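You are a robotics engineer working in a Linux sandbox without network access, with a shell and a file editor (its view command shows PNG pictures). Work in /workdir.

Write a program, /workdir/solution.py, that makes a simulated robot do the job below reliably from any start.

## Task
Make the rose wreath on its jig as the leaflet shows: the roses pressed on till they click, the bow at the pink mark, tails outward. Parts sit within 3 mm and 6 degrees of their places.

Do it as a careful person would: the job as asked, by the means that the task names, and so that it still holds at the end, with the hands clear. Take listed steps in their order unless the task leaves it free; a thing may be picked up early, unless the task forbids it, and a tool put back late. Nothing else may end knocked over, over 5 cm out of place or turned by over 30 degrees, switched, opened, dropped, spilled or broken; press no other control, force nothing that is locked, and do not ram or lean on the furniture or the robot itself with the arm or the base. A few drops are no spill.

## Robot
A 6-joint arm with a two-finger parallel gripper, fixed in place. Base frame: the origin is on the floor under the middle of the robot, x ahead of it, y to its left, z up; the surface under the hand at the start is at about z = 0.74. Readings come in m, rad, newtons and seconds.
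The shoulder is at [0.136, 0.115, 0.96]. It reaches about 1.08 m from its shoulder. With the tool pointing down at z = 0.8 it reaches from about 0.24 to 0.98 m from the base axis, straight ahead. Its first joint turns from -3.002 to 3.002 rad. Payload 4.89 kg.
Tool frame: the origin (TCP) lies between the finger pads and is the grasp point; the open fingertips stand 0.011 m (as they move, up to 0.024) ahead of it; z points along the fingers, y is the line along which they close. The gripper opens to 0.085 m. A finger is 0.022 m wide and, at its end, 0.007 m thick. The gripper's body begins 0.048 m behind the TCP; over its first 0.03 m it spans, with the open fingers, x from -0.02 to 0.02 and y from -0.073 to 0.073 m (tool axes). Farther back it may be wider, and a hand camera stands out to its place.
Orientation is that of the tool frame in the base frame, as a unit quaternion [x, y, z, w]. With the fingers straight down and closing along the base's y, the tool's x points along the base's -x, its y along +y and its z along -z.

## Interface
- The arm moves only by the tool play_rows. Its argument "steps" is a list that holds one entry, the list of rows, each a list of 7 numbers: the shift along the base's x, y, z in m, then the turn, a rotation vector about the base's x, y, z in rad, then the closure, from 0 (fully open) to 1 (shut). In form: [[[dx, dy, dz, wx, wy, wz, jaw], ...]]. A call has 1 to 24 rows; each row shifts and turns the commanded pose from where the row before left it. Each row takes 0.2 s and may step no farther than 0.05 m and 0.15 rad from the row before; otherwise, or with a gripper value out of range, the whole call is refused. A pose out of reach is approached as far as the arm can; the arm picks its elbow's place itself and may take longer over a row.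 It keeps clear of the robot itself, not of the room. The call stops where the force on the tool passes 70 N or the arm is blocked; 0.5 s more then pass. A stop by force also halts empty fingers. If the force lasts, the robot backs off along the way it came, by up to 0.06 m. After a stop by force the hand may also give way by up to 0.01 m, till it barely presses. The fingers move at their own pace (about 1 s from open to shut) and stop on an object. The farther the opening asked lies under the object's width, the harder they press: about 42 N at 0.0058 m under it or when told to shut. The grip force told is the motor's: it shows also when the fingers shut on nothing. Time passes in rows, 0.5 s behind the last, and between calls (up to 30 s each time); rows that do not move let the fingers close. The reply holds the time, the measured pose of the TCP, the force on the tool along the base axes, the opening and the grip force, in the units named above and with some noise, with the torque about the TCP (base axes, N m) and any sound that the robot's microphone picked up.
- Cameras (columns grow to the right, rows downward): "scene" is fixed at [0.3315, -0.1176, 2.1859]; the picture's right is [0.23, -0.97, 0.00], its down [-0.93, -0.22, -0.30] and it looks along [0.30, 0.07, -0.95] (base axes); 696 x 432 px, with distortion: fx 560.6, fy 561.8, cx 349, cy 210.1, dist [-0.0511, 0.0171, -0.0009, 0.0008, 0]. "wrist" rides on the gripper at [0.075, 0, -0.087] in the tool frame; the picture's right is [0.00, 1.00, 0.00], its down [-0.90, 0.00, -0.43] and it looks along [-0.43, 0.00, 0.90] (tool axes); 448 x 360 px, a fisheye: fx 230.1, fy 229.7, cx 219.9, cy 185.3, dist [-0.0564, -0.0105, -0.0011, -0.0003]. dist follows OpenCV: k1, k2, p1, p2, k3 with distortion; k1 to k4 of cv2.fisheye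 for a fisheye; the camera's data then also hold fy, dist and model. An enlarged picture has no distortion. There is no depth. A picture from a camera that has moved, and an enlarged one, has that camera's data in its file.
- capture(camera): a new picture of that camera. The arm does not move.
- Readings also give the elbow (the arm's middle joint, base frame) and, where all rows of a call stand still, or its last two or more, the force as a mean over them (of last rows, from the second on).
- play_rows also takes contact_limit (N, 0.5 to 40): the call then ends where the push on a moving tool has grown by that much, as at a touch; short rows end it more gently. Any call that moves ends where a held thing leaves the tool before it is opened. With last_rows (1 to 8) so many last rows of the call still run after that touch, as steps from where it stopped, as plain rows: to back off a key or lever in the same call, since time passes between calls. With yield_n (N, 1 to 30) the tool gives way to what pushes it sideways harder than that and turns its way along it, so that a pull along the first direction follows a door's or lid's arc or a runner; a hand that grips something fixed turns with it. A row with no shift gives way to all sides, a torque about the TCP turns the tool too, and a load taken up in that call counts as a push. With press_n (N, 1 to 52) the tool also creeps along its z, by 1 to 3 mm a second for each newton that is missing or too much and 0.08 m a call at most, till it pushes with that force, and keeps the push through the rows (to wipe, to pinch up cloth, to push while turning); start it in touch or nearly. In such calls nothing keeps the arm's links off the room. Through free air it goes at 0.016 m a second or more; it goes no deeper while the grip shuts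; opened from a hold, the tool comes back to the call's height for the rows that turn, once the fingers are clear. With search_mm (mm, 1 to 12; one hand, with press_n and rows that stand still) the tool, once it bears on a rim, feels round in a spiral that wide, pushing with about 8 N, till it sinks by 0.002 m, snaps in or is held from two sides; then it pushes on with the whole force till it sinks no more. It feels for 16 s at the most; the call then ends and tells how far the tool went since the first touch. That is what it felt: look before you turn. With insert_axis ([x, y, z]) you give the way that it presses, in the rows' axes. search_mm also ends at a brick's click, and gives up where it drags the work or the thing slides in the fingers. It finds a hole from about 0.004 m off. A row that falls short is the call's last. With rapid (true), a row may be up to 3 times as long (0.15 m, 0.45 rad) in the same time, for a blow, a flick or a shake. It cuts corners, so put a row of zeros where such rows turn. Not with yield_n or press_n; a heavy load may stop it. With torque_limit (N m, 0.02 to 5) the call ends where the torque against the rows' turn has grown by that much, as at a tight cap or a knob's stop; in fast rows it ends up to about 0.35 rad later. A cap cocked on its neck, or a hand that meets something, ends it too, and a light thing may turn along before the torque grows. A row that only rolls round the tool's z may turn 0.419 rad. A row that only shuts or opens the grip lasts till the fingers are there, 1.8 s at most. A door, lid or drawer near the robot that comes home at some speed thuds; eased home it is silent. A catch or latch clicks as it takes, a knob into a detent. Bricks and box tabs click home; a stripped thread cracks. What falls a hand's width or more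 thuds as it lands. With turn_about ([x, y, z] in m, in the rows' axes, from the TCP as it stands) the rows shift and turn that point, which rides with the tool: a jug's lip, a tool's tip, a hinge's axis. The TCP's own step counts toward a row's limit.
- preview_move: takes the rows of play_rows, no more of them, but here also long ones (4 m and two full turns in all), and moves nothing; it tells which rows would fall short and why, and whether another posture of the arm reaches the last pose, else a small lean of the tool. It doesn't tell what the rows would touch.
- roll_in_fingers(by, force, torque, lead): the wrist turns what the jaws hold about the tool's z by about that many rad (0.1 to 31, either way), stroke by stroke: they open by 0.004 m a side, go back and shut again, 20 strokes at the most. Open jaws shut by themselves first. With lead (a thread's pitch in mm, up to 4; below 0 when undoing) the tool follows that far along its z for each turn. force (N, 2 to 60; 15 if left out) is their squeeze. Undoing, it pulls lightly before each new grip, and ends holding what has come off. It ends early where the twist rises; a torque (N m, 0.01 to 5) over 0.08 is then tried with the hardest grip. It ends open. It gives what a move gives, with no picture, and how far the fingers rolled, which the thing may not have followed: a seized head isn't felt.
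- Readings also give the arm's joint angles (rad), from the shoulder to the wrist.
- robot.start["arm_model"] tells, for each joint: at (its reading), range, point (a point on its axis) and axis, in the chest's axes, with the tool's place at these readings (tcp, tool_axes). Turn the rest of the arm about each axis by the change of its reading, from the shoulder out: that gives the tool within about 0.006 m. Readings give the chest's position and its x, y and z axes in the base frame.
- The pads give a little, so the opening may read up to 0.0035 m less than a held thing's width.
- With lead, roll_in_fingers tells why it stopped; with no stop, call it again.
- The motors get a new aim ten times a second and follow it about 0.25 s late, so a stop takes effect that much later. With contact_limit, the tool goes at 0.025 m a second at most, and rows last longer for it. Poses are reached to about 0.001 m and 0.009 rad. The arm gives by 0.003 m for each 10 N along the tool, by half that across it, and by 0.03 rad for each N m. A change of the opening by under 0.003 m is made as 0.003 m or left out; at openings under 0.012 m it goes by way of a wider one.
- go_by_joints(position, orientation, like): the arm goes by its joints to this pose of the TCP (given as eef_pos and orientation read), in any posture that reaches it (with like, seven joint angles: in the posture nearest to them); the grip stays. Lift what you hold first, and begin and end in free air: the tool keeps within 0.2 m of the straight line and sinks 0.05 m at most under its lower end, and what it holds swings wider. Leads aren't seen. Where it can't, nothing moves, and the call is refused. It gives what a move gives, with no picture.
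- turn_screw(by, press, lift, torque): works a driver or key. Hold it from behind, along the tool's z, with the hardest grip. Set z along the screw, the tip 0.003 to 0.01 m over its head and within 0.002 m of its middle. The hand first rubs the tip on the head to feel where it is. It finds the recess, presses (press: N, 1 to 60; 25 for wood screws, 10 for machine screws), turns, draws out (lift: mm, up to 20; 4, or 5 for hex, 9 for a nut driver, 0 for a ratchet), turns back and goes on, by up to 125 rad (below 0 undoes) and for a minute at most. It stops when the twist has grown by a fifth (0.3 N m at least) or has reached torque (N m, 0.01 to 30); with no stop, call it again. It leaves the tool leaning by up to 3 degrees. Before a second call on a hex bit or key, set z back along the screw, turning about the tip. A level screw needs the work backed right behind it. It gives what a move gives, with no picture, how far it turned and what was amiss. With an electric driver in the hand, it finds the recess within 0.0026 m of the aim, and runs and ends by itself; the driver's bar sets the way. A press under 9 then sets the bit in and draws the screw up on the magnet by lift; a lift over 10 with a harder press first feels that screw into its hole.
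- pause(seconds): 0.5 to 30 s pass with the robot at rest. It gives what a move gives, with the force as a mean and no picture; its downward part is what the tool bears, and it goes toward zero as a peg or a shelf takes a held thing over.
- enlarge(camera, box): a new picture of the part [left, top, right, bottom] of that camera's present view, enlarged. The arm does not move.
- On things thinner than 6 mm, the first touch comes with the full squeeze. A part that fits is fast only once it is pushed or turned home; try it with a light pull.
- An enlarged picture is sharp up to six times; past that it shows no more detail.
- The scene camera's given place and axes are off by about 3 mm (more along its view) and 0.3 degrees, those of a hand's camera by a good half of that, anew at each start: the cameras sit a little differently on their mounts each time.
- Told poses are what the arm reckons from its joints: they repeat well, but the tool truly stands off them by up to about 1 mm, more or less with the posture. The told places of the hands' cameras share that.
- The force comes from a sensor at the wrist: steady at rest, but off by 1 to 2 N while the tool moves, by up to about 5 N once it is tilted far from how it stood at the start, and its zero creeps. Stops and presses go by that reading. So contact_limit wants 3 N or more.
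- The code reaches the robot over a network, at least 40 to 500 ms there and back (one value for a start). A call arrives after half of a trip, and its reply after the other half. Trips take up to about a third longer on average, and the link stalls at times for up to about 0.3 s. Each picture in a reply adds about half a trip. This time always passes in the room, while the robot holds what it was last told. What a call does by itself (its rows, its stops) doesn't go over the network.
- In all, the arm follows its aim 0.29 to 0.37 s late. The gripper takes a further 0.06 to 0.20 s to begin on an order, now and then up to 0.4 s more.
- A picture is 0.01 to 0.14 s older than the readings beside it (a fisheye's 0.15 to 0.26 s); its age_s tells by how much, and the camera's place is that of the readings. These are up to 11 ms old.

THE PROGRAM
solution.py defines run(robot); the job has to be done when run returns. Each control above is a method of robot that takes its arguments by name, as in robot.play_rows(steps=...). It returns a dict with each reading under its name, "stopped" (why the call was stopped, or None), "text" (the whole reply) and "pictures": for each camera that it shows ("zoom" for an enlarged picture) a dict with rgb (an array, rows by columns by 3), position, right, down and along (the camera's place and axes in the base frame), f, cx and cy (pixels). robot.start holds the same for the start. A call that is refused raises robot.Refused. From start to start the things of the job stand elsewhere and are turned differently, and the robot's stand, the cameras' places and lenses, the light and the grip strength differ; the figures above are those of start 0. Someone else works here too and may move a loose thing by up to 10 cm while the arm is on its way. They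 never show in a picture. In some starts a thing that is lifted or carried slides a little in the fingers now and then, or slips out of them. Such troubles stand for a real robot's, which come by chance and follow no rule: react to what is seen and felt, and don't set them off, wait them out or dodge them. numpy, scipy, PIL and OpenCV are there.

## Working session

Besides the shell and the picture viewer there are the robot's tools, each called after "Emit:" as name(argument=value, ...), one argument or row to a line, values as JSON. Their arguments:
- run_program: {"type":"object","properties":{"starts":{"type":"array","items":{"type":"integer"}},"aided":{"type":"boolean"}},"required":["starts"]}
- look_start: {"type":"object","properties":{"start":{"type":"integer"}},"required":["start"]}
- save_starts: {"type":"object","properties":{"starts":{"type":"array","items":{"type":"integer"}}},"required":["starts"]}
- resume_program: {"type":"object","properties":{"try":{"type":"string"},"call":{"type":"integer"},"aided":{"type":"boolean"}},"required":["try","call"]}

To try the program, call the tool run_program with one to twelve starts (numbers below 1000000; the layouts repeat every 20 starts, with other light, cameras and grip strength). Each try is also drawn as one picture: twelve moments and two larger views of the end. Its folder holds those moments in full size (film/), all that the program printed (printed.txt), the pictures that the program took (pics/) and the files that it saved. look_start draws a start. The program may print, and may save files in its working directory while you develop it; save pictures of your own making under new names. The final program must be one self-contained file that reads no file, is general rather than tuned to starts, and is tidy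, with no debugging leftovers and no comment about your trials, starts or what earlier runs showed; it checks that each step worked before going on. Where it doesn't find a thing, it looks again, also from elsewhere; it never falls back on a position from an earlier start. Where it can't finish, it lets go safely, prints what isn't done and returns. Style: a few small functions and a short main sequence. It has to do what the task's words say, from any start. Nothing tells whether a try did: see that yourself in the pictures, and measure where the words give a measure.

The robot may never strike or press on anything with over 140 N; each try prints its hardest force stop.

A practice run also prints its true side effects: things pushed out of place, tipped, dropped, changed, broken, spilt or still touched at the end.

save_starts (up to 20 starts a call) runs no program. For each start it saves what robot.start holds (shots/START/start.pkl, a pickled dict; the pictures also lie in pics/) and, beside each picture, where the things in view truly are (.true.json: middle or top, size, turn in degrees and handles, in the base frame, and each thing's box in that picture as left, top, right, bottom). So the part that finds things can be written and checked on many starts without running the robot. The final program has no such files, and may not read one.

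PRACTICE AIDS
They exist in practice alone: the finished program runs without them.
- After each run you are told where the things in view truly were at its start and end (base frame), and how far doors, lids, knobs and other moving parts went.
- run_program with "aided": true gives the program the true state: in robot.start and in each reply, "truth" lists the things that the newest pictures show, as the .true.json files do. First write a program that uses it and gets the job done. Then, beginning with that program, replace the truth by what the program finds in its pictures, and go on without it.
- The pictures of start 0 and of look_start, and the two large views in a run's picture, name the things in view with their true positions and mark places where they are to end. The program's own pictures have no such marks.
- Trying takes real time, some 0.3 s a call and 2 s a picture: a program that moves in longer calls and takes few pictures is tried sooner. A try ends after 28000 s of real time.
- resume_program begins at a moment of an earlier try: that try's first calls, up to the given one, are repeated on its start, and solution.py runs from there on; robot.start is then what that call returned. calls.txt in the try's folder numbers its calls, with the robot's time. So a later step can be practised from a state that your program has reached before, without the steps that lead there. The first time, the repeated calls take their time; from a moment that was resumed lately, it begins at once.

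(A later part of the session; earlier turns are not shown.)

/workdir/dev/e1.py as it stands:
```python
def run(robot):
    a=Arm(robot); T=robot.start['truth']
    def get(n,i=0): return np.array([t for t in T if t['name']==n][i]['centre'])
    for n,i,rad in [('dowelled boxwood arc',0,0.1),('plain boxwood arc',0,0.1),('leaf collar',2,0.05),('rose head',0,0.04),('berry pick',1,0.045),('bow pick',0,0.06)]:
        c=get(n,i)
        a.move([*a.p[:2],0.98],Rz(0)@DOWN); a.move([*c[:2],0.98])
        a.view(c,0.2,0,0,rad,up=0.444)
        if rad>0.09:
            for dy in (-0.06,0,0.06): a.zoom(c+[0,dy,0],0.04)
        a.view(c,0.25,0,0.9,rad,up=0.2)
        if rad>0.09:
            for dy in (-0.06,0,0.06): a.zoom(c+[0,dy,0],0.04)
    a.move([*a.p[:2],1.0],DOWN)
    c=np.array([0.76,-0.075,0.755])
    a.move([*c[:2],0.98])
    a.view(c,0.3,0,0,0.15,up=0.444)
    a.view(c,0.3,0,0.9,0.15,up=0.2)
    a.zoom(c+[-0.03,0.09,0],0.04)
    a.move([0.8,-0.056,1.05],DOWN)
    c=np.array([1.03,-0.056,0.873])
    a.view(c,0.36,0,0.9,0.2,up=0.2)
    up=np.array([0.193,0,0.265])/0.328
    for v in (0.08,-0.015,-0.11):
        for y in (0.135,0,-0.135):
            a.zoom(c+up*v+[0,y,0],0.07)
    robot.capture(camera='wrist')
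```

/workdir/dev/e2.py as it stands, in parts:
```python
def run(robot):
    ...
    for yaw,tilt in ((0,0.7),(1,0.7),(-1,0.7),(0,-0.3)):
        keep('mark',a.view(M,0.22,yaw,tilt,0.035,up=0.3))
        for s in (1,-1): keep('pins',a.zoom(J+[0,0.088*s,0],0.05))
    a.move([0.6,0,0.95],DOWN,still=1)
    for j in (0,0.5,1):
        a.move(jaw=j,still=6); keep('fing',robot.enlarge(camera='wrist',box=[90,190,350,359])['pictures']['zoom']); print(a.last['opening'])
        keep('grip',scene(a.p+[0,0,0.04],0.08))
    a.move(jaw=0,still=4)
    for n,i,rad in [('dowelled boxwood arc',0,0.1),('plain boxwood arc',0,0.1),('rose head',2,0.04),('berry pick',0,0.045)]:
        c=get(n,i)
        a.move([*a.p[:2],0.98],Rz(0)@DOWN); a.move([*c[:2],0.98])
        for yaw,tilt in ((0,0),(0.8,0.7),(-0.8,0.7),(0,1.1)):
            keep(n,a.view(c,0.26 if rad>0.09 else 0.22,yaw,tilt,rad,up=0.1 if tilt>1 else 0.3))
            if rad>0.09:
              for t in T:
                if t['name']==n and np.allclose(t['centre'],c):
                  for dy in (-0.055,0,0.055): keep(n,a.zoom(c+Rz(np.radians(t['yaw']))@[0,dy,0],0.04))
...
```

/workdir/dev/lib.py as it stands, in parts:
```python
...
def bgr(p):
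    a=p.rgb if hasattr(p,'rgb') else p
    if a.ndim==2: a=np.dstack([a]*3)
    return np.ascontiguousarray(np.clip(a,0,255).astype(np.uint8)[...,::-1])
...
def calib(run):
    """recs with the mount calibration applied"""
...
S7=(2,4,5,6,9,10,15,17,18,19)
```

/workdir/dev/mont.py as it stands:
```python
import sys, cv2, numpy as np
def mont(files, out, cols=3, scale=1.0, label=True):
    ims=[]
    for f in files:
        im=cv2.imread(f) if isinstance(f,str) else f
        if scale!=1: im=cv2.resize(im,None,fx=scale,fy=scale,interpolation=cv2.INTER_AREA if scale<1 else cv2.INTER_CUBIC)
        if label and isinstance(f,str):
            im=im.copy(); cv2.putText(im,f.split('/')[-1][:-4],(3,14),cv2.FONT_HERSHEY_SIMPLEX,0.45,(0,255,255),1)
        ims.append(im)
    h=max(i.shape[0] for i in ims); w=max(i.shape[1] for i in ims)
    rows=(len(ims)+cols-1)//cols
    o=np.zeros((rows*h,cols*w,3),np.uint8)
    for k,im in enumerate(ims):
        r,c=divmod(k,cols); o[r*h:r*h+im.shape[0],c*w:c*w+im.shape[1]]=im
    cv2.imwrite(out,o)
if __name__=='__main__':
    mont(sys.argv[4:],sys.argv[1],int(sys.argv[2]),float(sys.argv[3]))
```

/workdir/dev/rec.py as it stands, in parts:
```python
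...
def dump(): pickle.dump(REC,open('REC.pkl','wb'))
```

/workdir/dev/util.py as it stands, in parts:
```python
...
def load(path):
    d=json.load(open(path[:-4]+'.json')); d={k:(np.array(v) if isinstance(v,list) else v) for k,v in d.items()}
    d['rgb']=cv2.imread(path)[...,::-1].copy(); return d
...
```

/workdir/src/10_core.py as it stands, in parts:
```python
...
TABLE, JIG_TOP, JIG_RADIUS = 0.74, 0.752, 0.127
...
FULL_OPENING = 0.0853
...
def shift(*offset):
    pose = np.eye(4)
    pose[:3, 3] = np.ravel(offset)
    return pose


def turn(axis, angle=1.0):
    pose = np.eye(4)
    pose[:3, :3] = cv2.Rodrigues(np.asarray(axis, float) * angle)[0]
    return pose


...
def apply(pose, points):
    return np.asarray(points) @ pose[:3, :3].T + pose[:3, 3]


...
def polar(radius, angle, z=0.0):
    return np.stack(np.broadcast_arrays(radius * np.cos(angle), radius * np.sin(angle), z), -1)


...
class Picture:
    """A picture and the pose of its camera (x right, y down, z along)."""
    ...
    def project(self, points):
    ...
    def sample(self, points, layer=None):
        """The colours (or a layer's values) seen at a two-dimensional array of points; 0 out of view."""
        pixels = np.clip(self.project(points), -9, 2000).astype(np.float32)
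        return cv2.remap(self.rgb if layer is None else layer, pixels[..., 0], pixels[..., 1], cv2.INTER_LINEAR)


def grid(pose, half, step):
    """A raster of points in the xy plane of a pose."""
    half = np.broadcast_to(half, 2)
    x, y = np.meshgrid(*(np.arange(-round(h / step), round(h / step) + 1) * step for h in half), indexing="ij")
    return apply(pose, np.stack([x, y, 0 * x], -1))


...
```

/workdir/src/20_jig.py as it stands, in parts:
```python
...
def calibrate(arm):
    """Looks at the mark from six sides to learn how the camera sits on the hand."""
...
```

View /tmp/a.png

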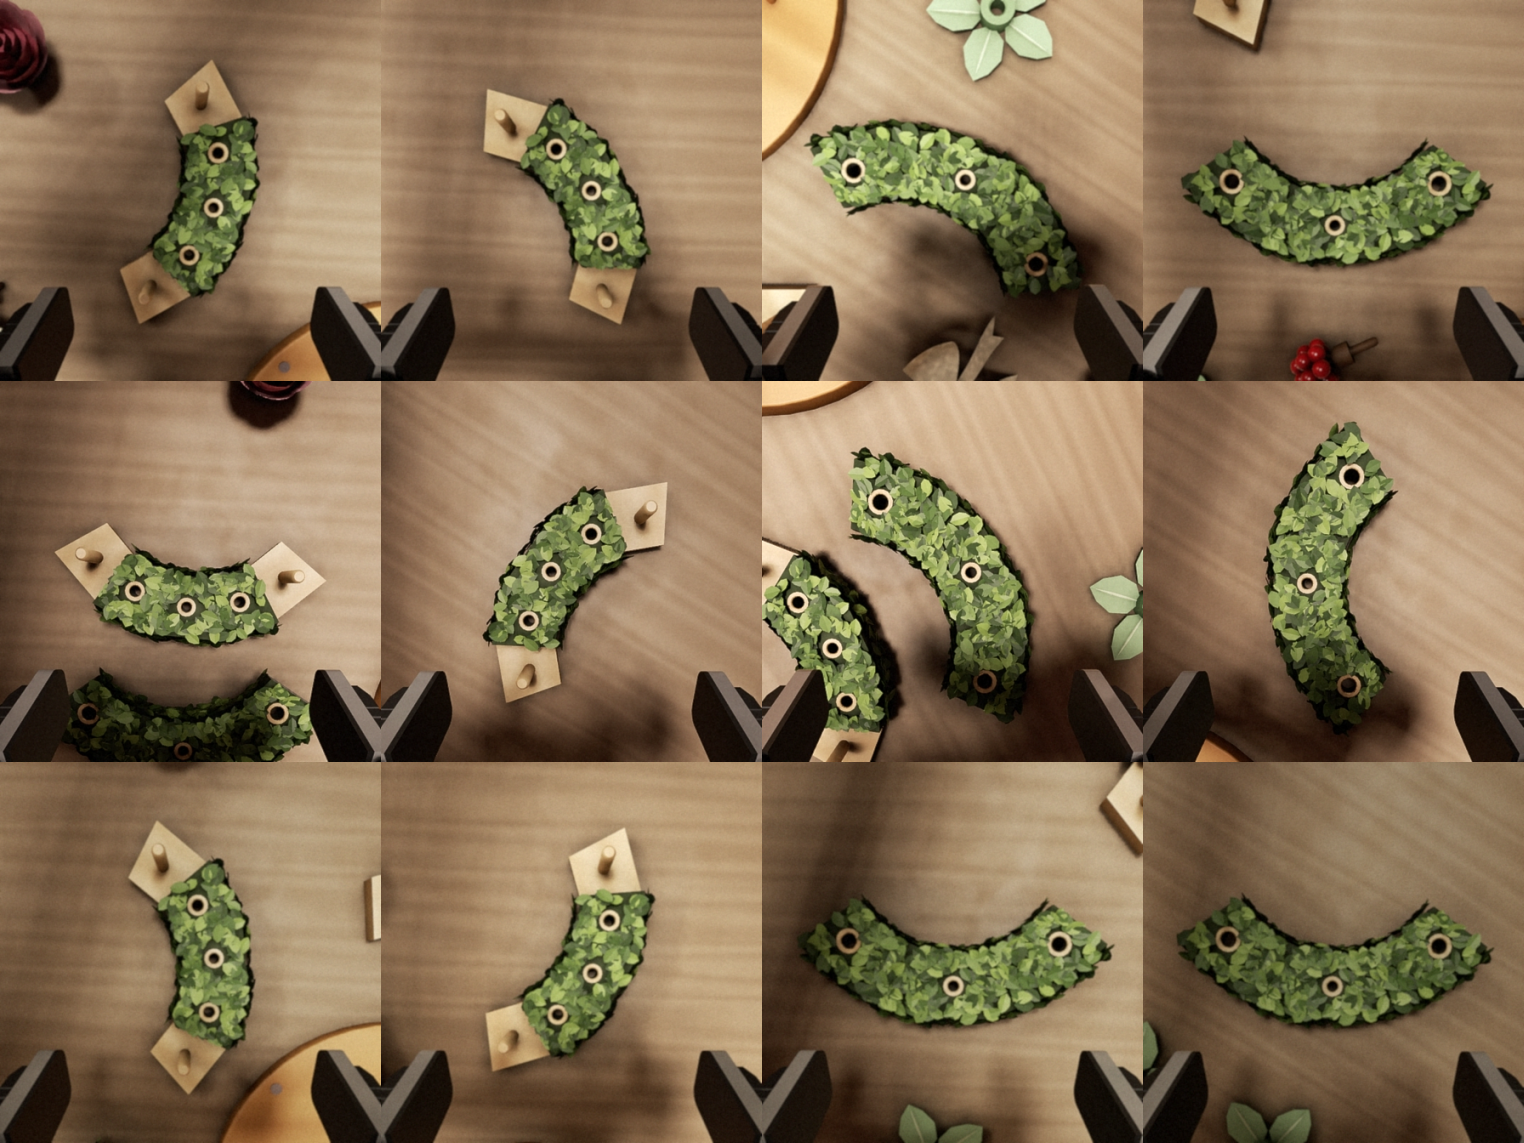

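View /tmp/b.png

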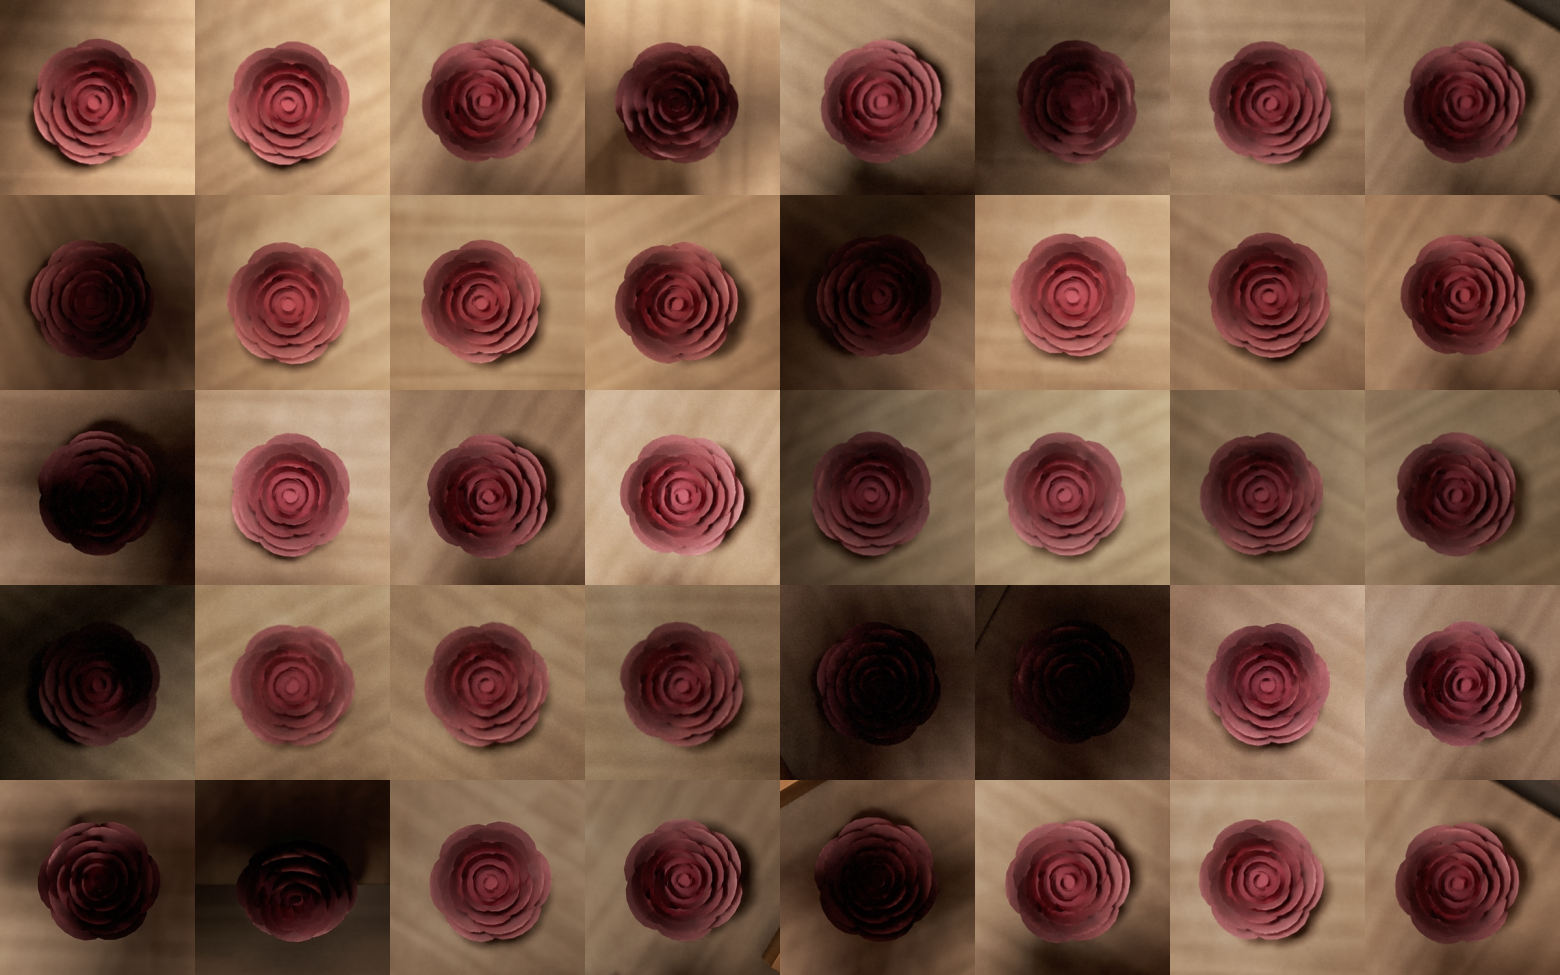

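```bash
cd /workdir
cat > dev/t4.py <<'E'
exec(open('/workdir/dev/lib.py').read())
D={s:calib(f'007_start{s}') for s in S7}
ims=[]
for s in S7:
    R=D[s]
    ims+=[bgr(p)[54:-54,54:-54] for p in R['berry pick'][::3]]
mont(ims,'/tmp/a.png',7,0.65)
ims=[]
for s in (2,4,5,6,15):
    R=D[s]
    ims+=[bgr(p)[30:-30,30:-30] for p in R['bow pick']]
    print(s,R['bow pick'][0].info['truth'])
mont(ims[:12],'/tmp/b.png',4,1)
E
python3 dev/t4.py
```

```text
2 {'name': 'bow pick', 'centre': [0.93, -0.465, 0.773], 'size': [0.074, 0.073, 0.049], 'yaw': -64.0, 'tilt': 2, 'foot_top_z': [0.747, 0.799], 'c': array([ 0.1213, -0.4649,  0.773 ]), 'a': np.float64(-1.1158321430683158)}
4 {'name': 'bow pick', 'centre': [0.643, -0.402, 0.753], 'size': [0.074, 0.073, 0.049], 'yaw': 50.0, 'tilt': 28, 'foot_top_z': [0.715, 0.792], 'c': array([-0.1167, -0.3019,  0.753 ]), 'a': np.float64(0.8698109442252987)}
5 {'name': 'bow pick', 'centre': [0.916, -0.552, 0.773], 'size': [0.074, 0.073, 0.049], 'yaw': -126.0, 'tilt': 2, 'foot_top_z': [0.747, 0.799], 'c': array([ 0.1576, -0.4515,  0.773 ]), 'a': np.float64(-2.197442292316262)}
6 {'name': 'bow pick', 'centre': [1.042, -0.293, 0.753], 'size': [0.074, 0.073, 0.049], 'yaw': 36.0, 'tilt': 28, 'foot_top_z': [0.715, 0.792], 'c': array([ 0.2335, -0.3426,  0.753 ]), 'a': np.float64(0.6292162772327615)}
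15 {'name': 'bow pick', 'centre': [0.224, -0.57, 0.753], 'size': [0.074, 0.073, 0.049], 'yaw': 87.0, 'tilt': 28, 'foot_top_z': [0.715, 0.792], 'c': array([-0.1954, -0.3453,  0.753 ]), 'a': np.float64(2.3061722679076824)}
```

View /tmp/a.png

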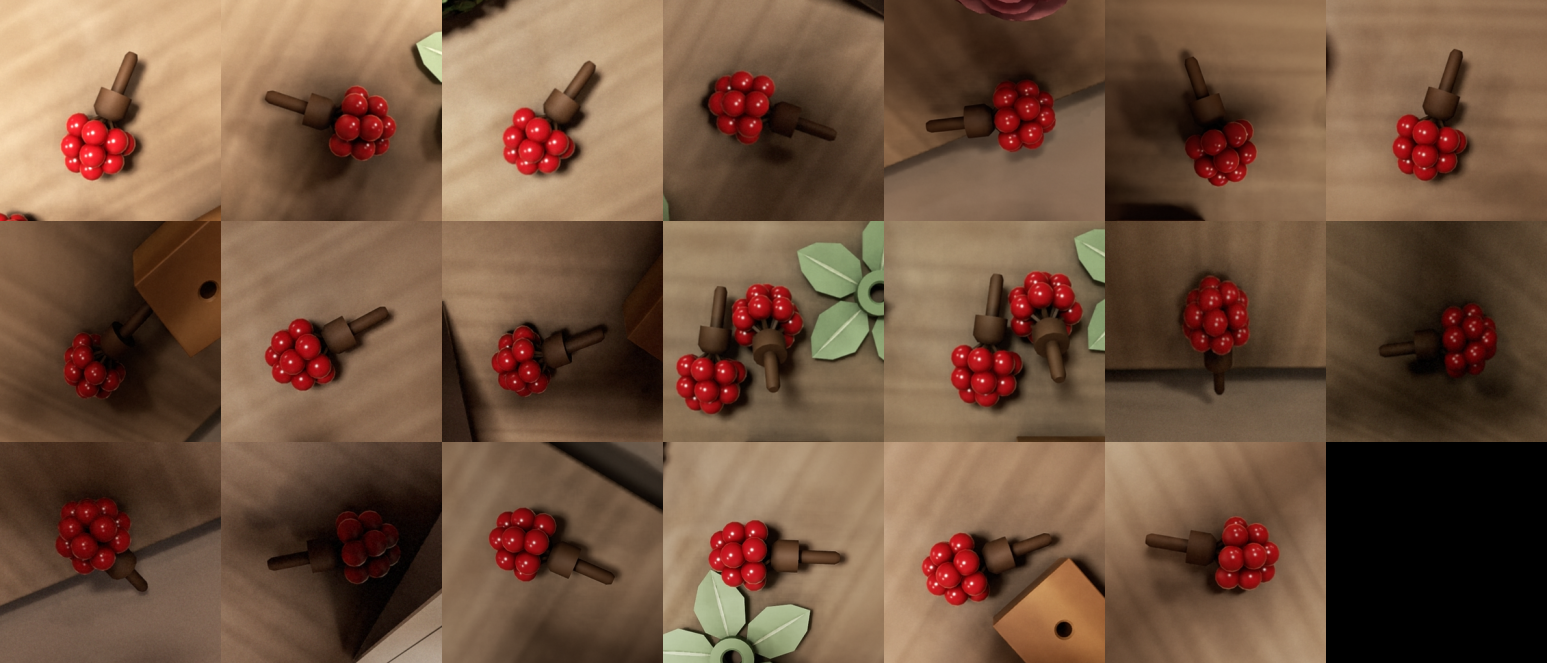

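View /tmp/b.png

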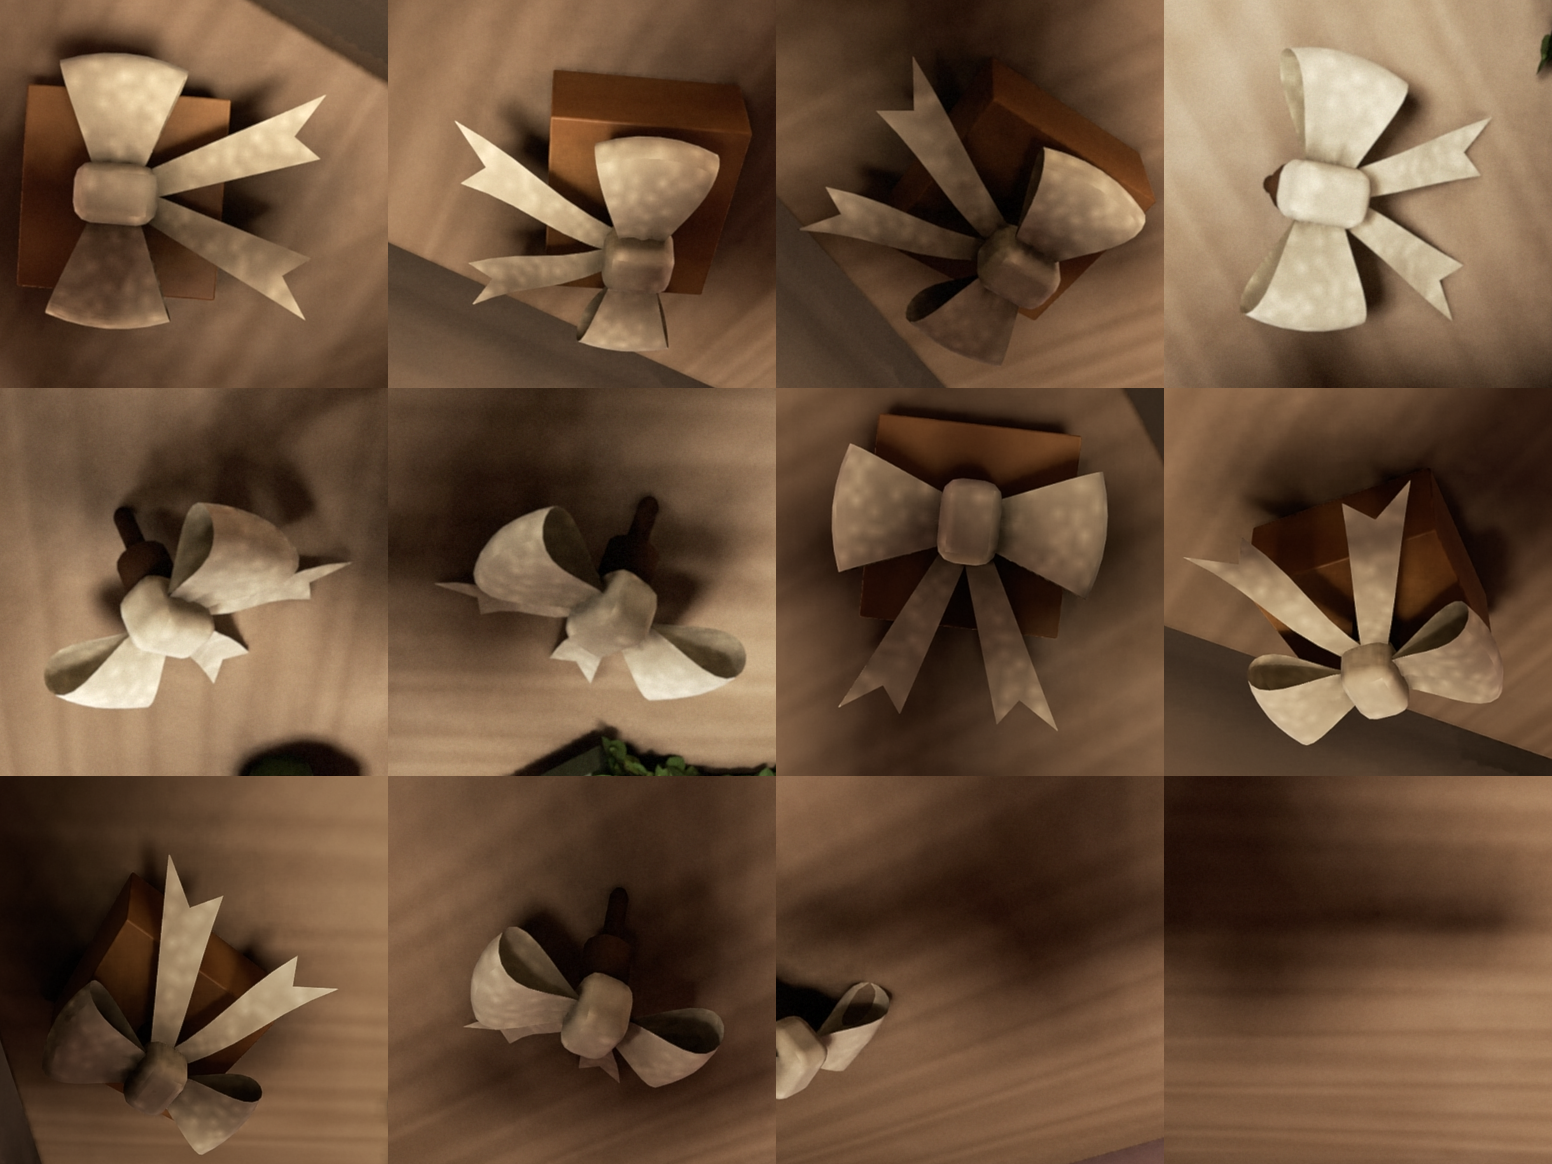

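```bash
cd /workdir && cat > dev/t5.py <<'E'
exec(open('/workdir/dev/lib.py').read())
# colour statistics of the parts relative to the table
D={s:calib(f'007_start{s}') for s in S7}
pickle.dump({s:{k:([dict(data=p.data,pose=p.pose,tool=p.tool,info={a:b for a,b in p.info.items() if a!='data'}) for p in v] if isinstance(v,list) and isinstance(v[0],Picture) else v) for k,v in R.items()} for s,R in D.items()},open('/tmp/D7.pkl','wb'))
cols={'table':(160,160,160),'rose head':(200,0,200),'berry pick':(0,0,255),'bow pick':(255,255,0),'leaf collar':(0,255,0),'plain boxwood arc':(0,120,0),'block':(0,140,255),'jig':(0,255,255)}
im=np.zeros((800,800,3),np.uint8); im2=im.copy()
rng=np.random.default_rng(0)
for s,R in D.items():
    for p in R['survey']:
        sm=cv2.GaussianBlur(p.rgb,(0,0),1)
        L=np.log(sm+8)
        G=grid(shift(0,0,TABLE),(0.4,0.5),0.01); v=p.sample(G,L); ok=v[...,0]>3
        tab=np.median(np.stack([v[...,0]-v[...,1],v[...,1]-v[...,2]],-1)[ok],0)
        if p is R['survey'][0]: print(s,tab)
        def put(name,pts):
            uv=p.project(pts); k=(uv>5).all(1)&(uv[:,0]<440)&(uv[:,1]<310)
            if not k.any(): return
            v=p.sample(pts[k][None],L)[0]
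            a,b=v[:,0]-v[:,1]-tab[0],v[:,1]-v[:,2]-tab[1]
            for x,y,l in zip(a,b,v[:,1]):
                cv2.circle(im,(int(250+x*300),int(450-y*400)),1,cols[name],-1)
                cv2.circle(im2,(int(400+(x-y)*400),int(800-(l-2)*200)),1,cols[name],-1)
        P=np.c_[rng.uniform(-0.42,0.15,200),rng.uniform(-.5,.5,200),np.full(200,TABLE)]
        C=np.array([t['c'] for t in R['truth']]+[[0,0,0]])
        P=P[(np.linalg.norm(P[:,None,:2]-C[None,:,:2],axis=-1).min(1)>0.11)&(np.hypot(P[:,0],P[:,1])>0.15)&(P[:,1]<0.35)]
        put('table',P)
        put('jig',polar(0.11,rng.uniform(0,6.3,10),JIG_TOP))
        for t in R['truth']:
            n=t['name']; c=t['c']
            if n=='rose head': put(n,c+polar(rng.uniform(0,.017,15),rng.uniform(0,6.3,15),0.008))
            if n=='leaf collar': put(n,c+polar(rng.uniform(.018,.022,8),rng.uniform(0,6.3,8),0.0))
            if n=='plain boxwood arc': put(n,c+polar(0.012,t['a'],0.01)+polar(rng.uniform(.009,.016,10),rng.uniform(0,6.3,10),0.0))
            if n=='berry pick': put(n,c+polar(rng.uniform(0,.02,15),rng.uniform(0,6.3,15),0.0))
            if 'block' in n: put('block',c+polar(rng.uniform(0.008,.018,15),rng.uniform(0,6.3,15),0.014))
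            if n=='bow pick' and s!=6:
                T=shift(c)@turn(Z,t['a'])
                put(n,apply(T,np.c_[rng.uniform(0.012,0.022,30),rng.uniform(-.03,.03,30),np.full(30,0.018)]))
mont([im,im2],'/tmp/a.png',2)
E
python3 dev/t5.py
```

```text
2 [0.2317 0.2566]
4 [0.2225 0.253 ]
5 [0.2554 0.2988]
6 [0.2714 0.2868]
9 [0.2588 0.264 ]
10 [0.1946 0.2689]
15 [0.2443 0.3008]
17 [0.2472 0.2128]
18 [0.2364 0.258 ]
19 [0.2237 0.2472]
```

View /tmp/a.png

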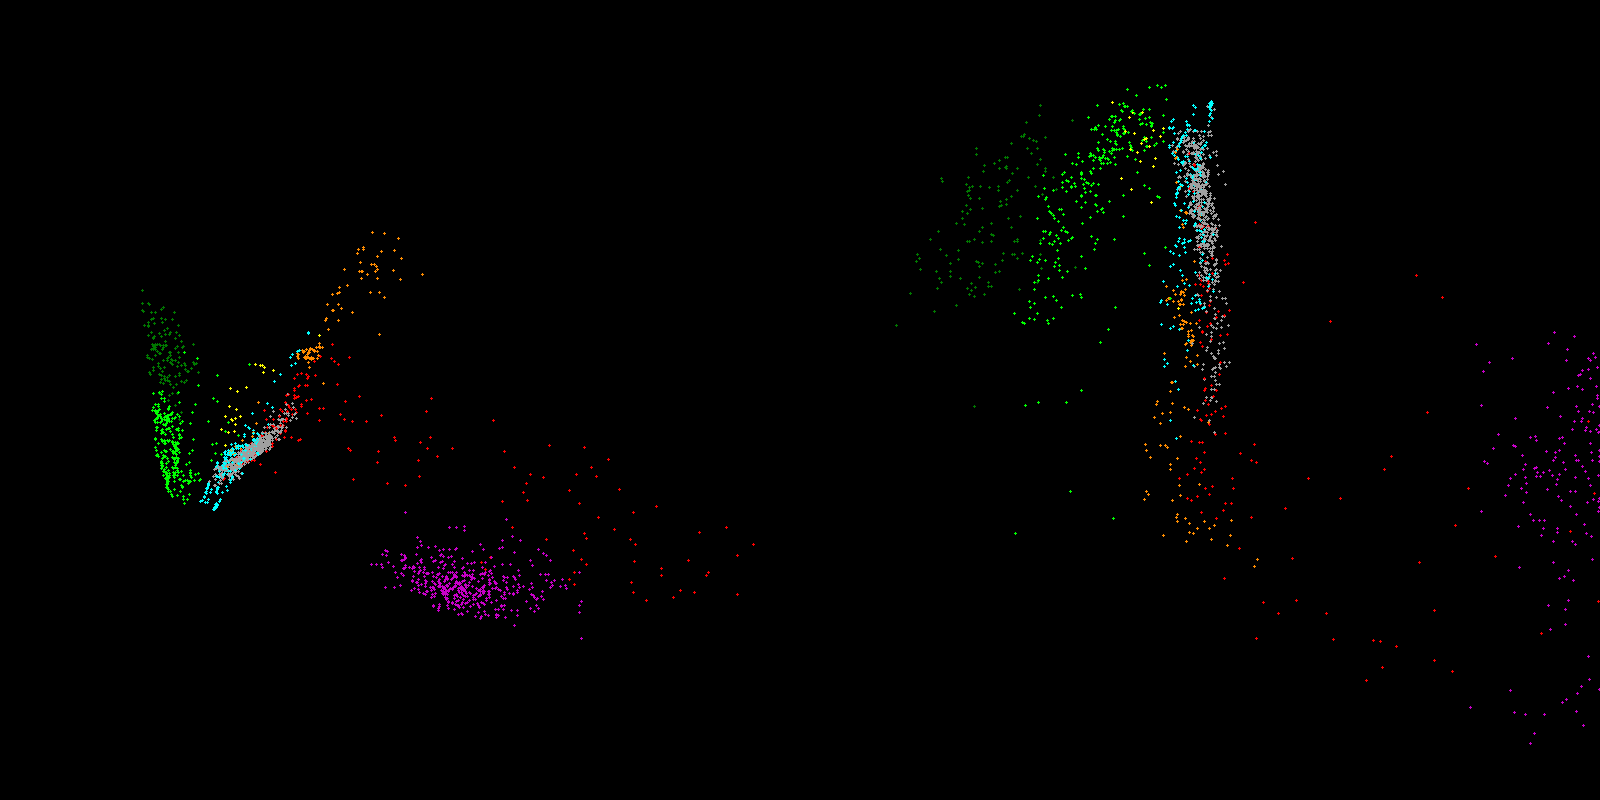

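```bash
cd /workdir && cat >> dev/lib.py <<'E'
def load7():
    D=pickle.load(open('/tmp/D7.pkl','rb'))
    for R in D.values():
        for k,v in R.items():
            if isinstance(v,list) and isinstance(v[0],dict) and 'pose' in v[0]:
                out=[]
                for d in v:
                    p=Picture(d['data'],d['pose']); p.tool=d['tool']; p.info=d['info']; p.opening=FULL_OPENING; out.append(p)
                R[k]=out
    return D
E
cat > dev/t6.py <<'E'
exec(open('/workdir/dev/lib.py').read())
D=load7()
rng=np.random.default_rng(0)
data={}
for s,R in D.items():
    vs=[]
    for p in R['survey']:
        sm=cv2.GaussianBlur(p.rgb,(0,0),1.5)
        P=np.c_[rng.uniform(-0.42,0.15,6000),rng.uniform(-.5,.5,6000),np.full(6000,TABLE)]
        C=np.array([t['c'] for t in R['truth']]+[[0,0,0]])
        P=P[(np.linalg.norm(P[:,None,:2]-C[None,:,:2],axis=-1).min(1)>0.11)&(np.hypot(P[:,0],P[:,1])>0.15)&(P[:,1]<0.35)]
        uv=p.project(P); k=(uv>5).all(1)&(uv[:,0]<440)&(uv[:,1]<310)
        vs.append(p.sample(P[k][None],sm)[0])
    v=np.vstack(vs); data[s]=v
    L=np.log(v+4)
    print(s,' '.join('%d:%.2f/%.2f'%(lo,np.median((L[:,0]-L[:,1])[k]),np.median((L[:,1]-L[:,2])[k])) for lo in (10,25,40,60,80,110,140,170,200) if (k:=(v[:,1]>lo)&(v[:,1]<lo*1.15+10)).sum()>10))
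def f(v,x): return np.log(v+x[0])-x[1]*np.log(255+abs(x[2])-v)
def res(x):
    out=[]
    for s,v in data.items():
        L=f(v,x); c=np.c_[L[:,0]-L[:,1],L[:,1]-L[:,2]]; m=np.median(c,0); out.append(((c-m)/m.mean()).ravel())
    return np.concatenate(out)
r=least_squares(res,[15,0.3,30],loss='soft_l1',f_scale=0.1); print(r.x,np.std(r.fun),np.std(res([8,0,30])))
E
python3 dev/t6.py
```

```text
Traceback (most recent call last):
  File "/workdir/dev/t6.py", line 13, in <module>
    vs.append(p.sample(P[k][None],sm)[0])
              ~~~~~~~~^^^^^^^^^^^^^^^
  File "/workdir/src/10_core.py", line 215, in sample
    return cv2.remap(self.rgb if layer is None else layer, pixels[..., 0], pixels[..., 1], cv2.INTER_LINEAR)
           ~~~~~~~~~^^^^^^^^^^^^^^^^^^^^^^^^^^^^^^^^^^^^^^^^^^^^^^^^^^^^^^^^^^^^^^^^^^^^^^^^^^^^^^^^^^^^^^^^
cv2.error: OpenCV(4.12.0) /io/opencv/modules/imgproc/src/imgwarp.cpp:1703: error: (-215:Assertion failed) !_map1.empty() in function 'remap'
```

```bash
cd /workdir && sed -i 's/        vs.append(p.sample(P\[k\]\[None\],sm)\[0\])/        if k.any(): vs.append(p.sample(P[k][None],sm)[0])/' dev/t6.py && python3 dev/t6.py
```

```text
2 40:0.33/0.37 60:0.31/0.35 80:0.28/0.31 110:0.25/0.28 140:0.21/0.26 170:0.16/0.23 200:0.13/0.20
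4 40:0.31/0.34 60:0.28/0.31 80:0.25/0.28 110:0.23/0.26 140:0.19/0.25 170:0.13/0.21 200:0.11/0.18
5 40:0.36/0.38 60:0.32/0.35 80:0.30/0.32 110:0.26/0.31 140:0.21/0.29 170:0.15/0.25 200:0.14/0.23
6 40:0.36/0.38 60:0.32/0.34 80:0.29/0.30 110:0.25/0.28 140:0.20/0.26 170:0.17/0.23
9 25:0.42/0.44 40:0.35/0.35 60:0.30/0.30 80:0.28/0.28 110:0.23/0.25 140:0.19/0.22 170:0.14/0.18
10 40:0.29/0.36 60:0.25/0.33 80:0.22/0.29 110:0.18/0.27 140:0.14/0.25
15 25:0.38/0.48 40:0.33/0.40 60:0.27/0.33 80:0.25/0.31 110:0.20/0.28 140:0.14/0.25
17 40:0.33/0.28 60:0.30/0.25 80:0.27/0.24 110:0.22/0.22 140:0.16/0.18 170:0.14/0.16
18 25:0.35/0.40 40:0.31/0.35 60:0.27/0.29 80:0.24/0.26 110:0.19/0.24 140:0.14/0.21 170:0.11/0.18
19 40:0.35/0.35 60:0.33/0.32 80:0.28/0.29 110:0.24/0.26 140:0.17/0.22 170:0.13/0.18
[ 9.2132  0.6464 34.1004] 0.07464201876961925 0.19877033
```

```bash
cd /workdir && cat > dev/t7.py <<'E'
exec(open('/workdir/dev/lib.py').read())
D=load7()
def tone(rgb):
    L=np.log(rgb+9)-0.65*np.log(289-rgb)
    return np.dstack([L.mean(2),L[...,0]-L[...,1],L[...,1]-L[...,2]])
ims=[]
for s,k in ((4,3),(9,3),(15,3),(2,4),(5,4),(6,4),(17,4),(18,4),(10,4),(19,3)):
    p=D[s]['survey'][k]
    t=tone(cv2.GaussianBlur(p.rgb,(0,0),1))
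    m=np.median(np.vstack([tone(q.rgb)[100:300,100:350].reshape(-1,3) for q in D[s]['survey']]),0); print(s,m,[x['c'] for x in D[s]['truth'] if x['name']=='bow pick'])
    t-=m
    vis=np.dstack([128+500*t[...,1],128+0*t[...,0]-250*t[...,1]+250*t[...,2],128-500*t[...,2]])
    ims.append(bgr(vis))
mont(ims,'/tmp/a.png',5,0.7)
E
python3 dev/t7.py
```

```text
4 [1.6041 0.3448 0.365 ] [array([-0.1167, -0.3019,  0.753 ])]
9 [1.6847 0.3556 0.3448] [array([-0.1521, -0.4247,  0.753 ])]
15 [1.4523 0.3114 0.3795] [array([-0.1954, -0.3453,  0.753 ])]
2 [2.0457 0.4271 0.4296] [array([ 0.1213, -0.4649,  0.773 ])]
5 [1.6705 0.4105 0.429 ] [array([ 0.1576, -0.4515,  0.773 ])]
6 [1.4071 0.3913 0.3784] [array([ 0.2335, -0.3426,  0.753 ])]
17 [1.4309 0.3521 0.2887] [array([ 0.2531, -0.3132,  0.753 ])]
18 [1.4285 0.3034 0.3275] [array([ 0.1178, -0.2799,  0.753 ])]
10 [1.3255 0.2818 0.3637] [array([-0.1365, -0.4692,  0.753 ])]
19 [1.6244 0.358  0.3491] [array([-0.1655, -0.1535,  0.753 ])]
```

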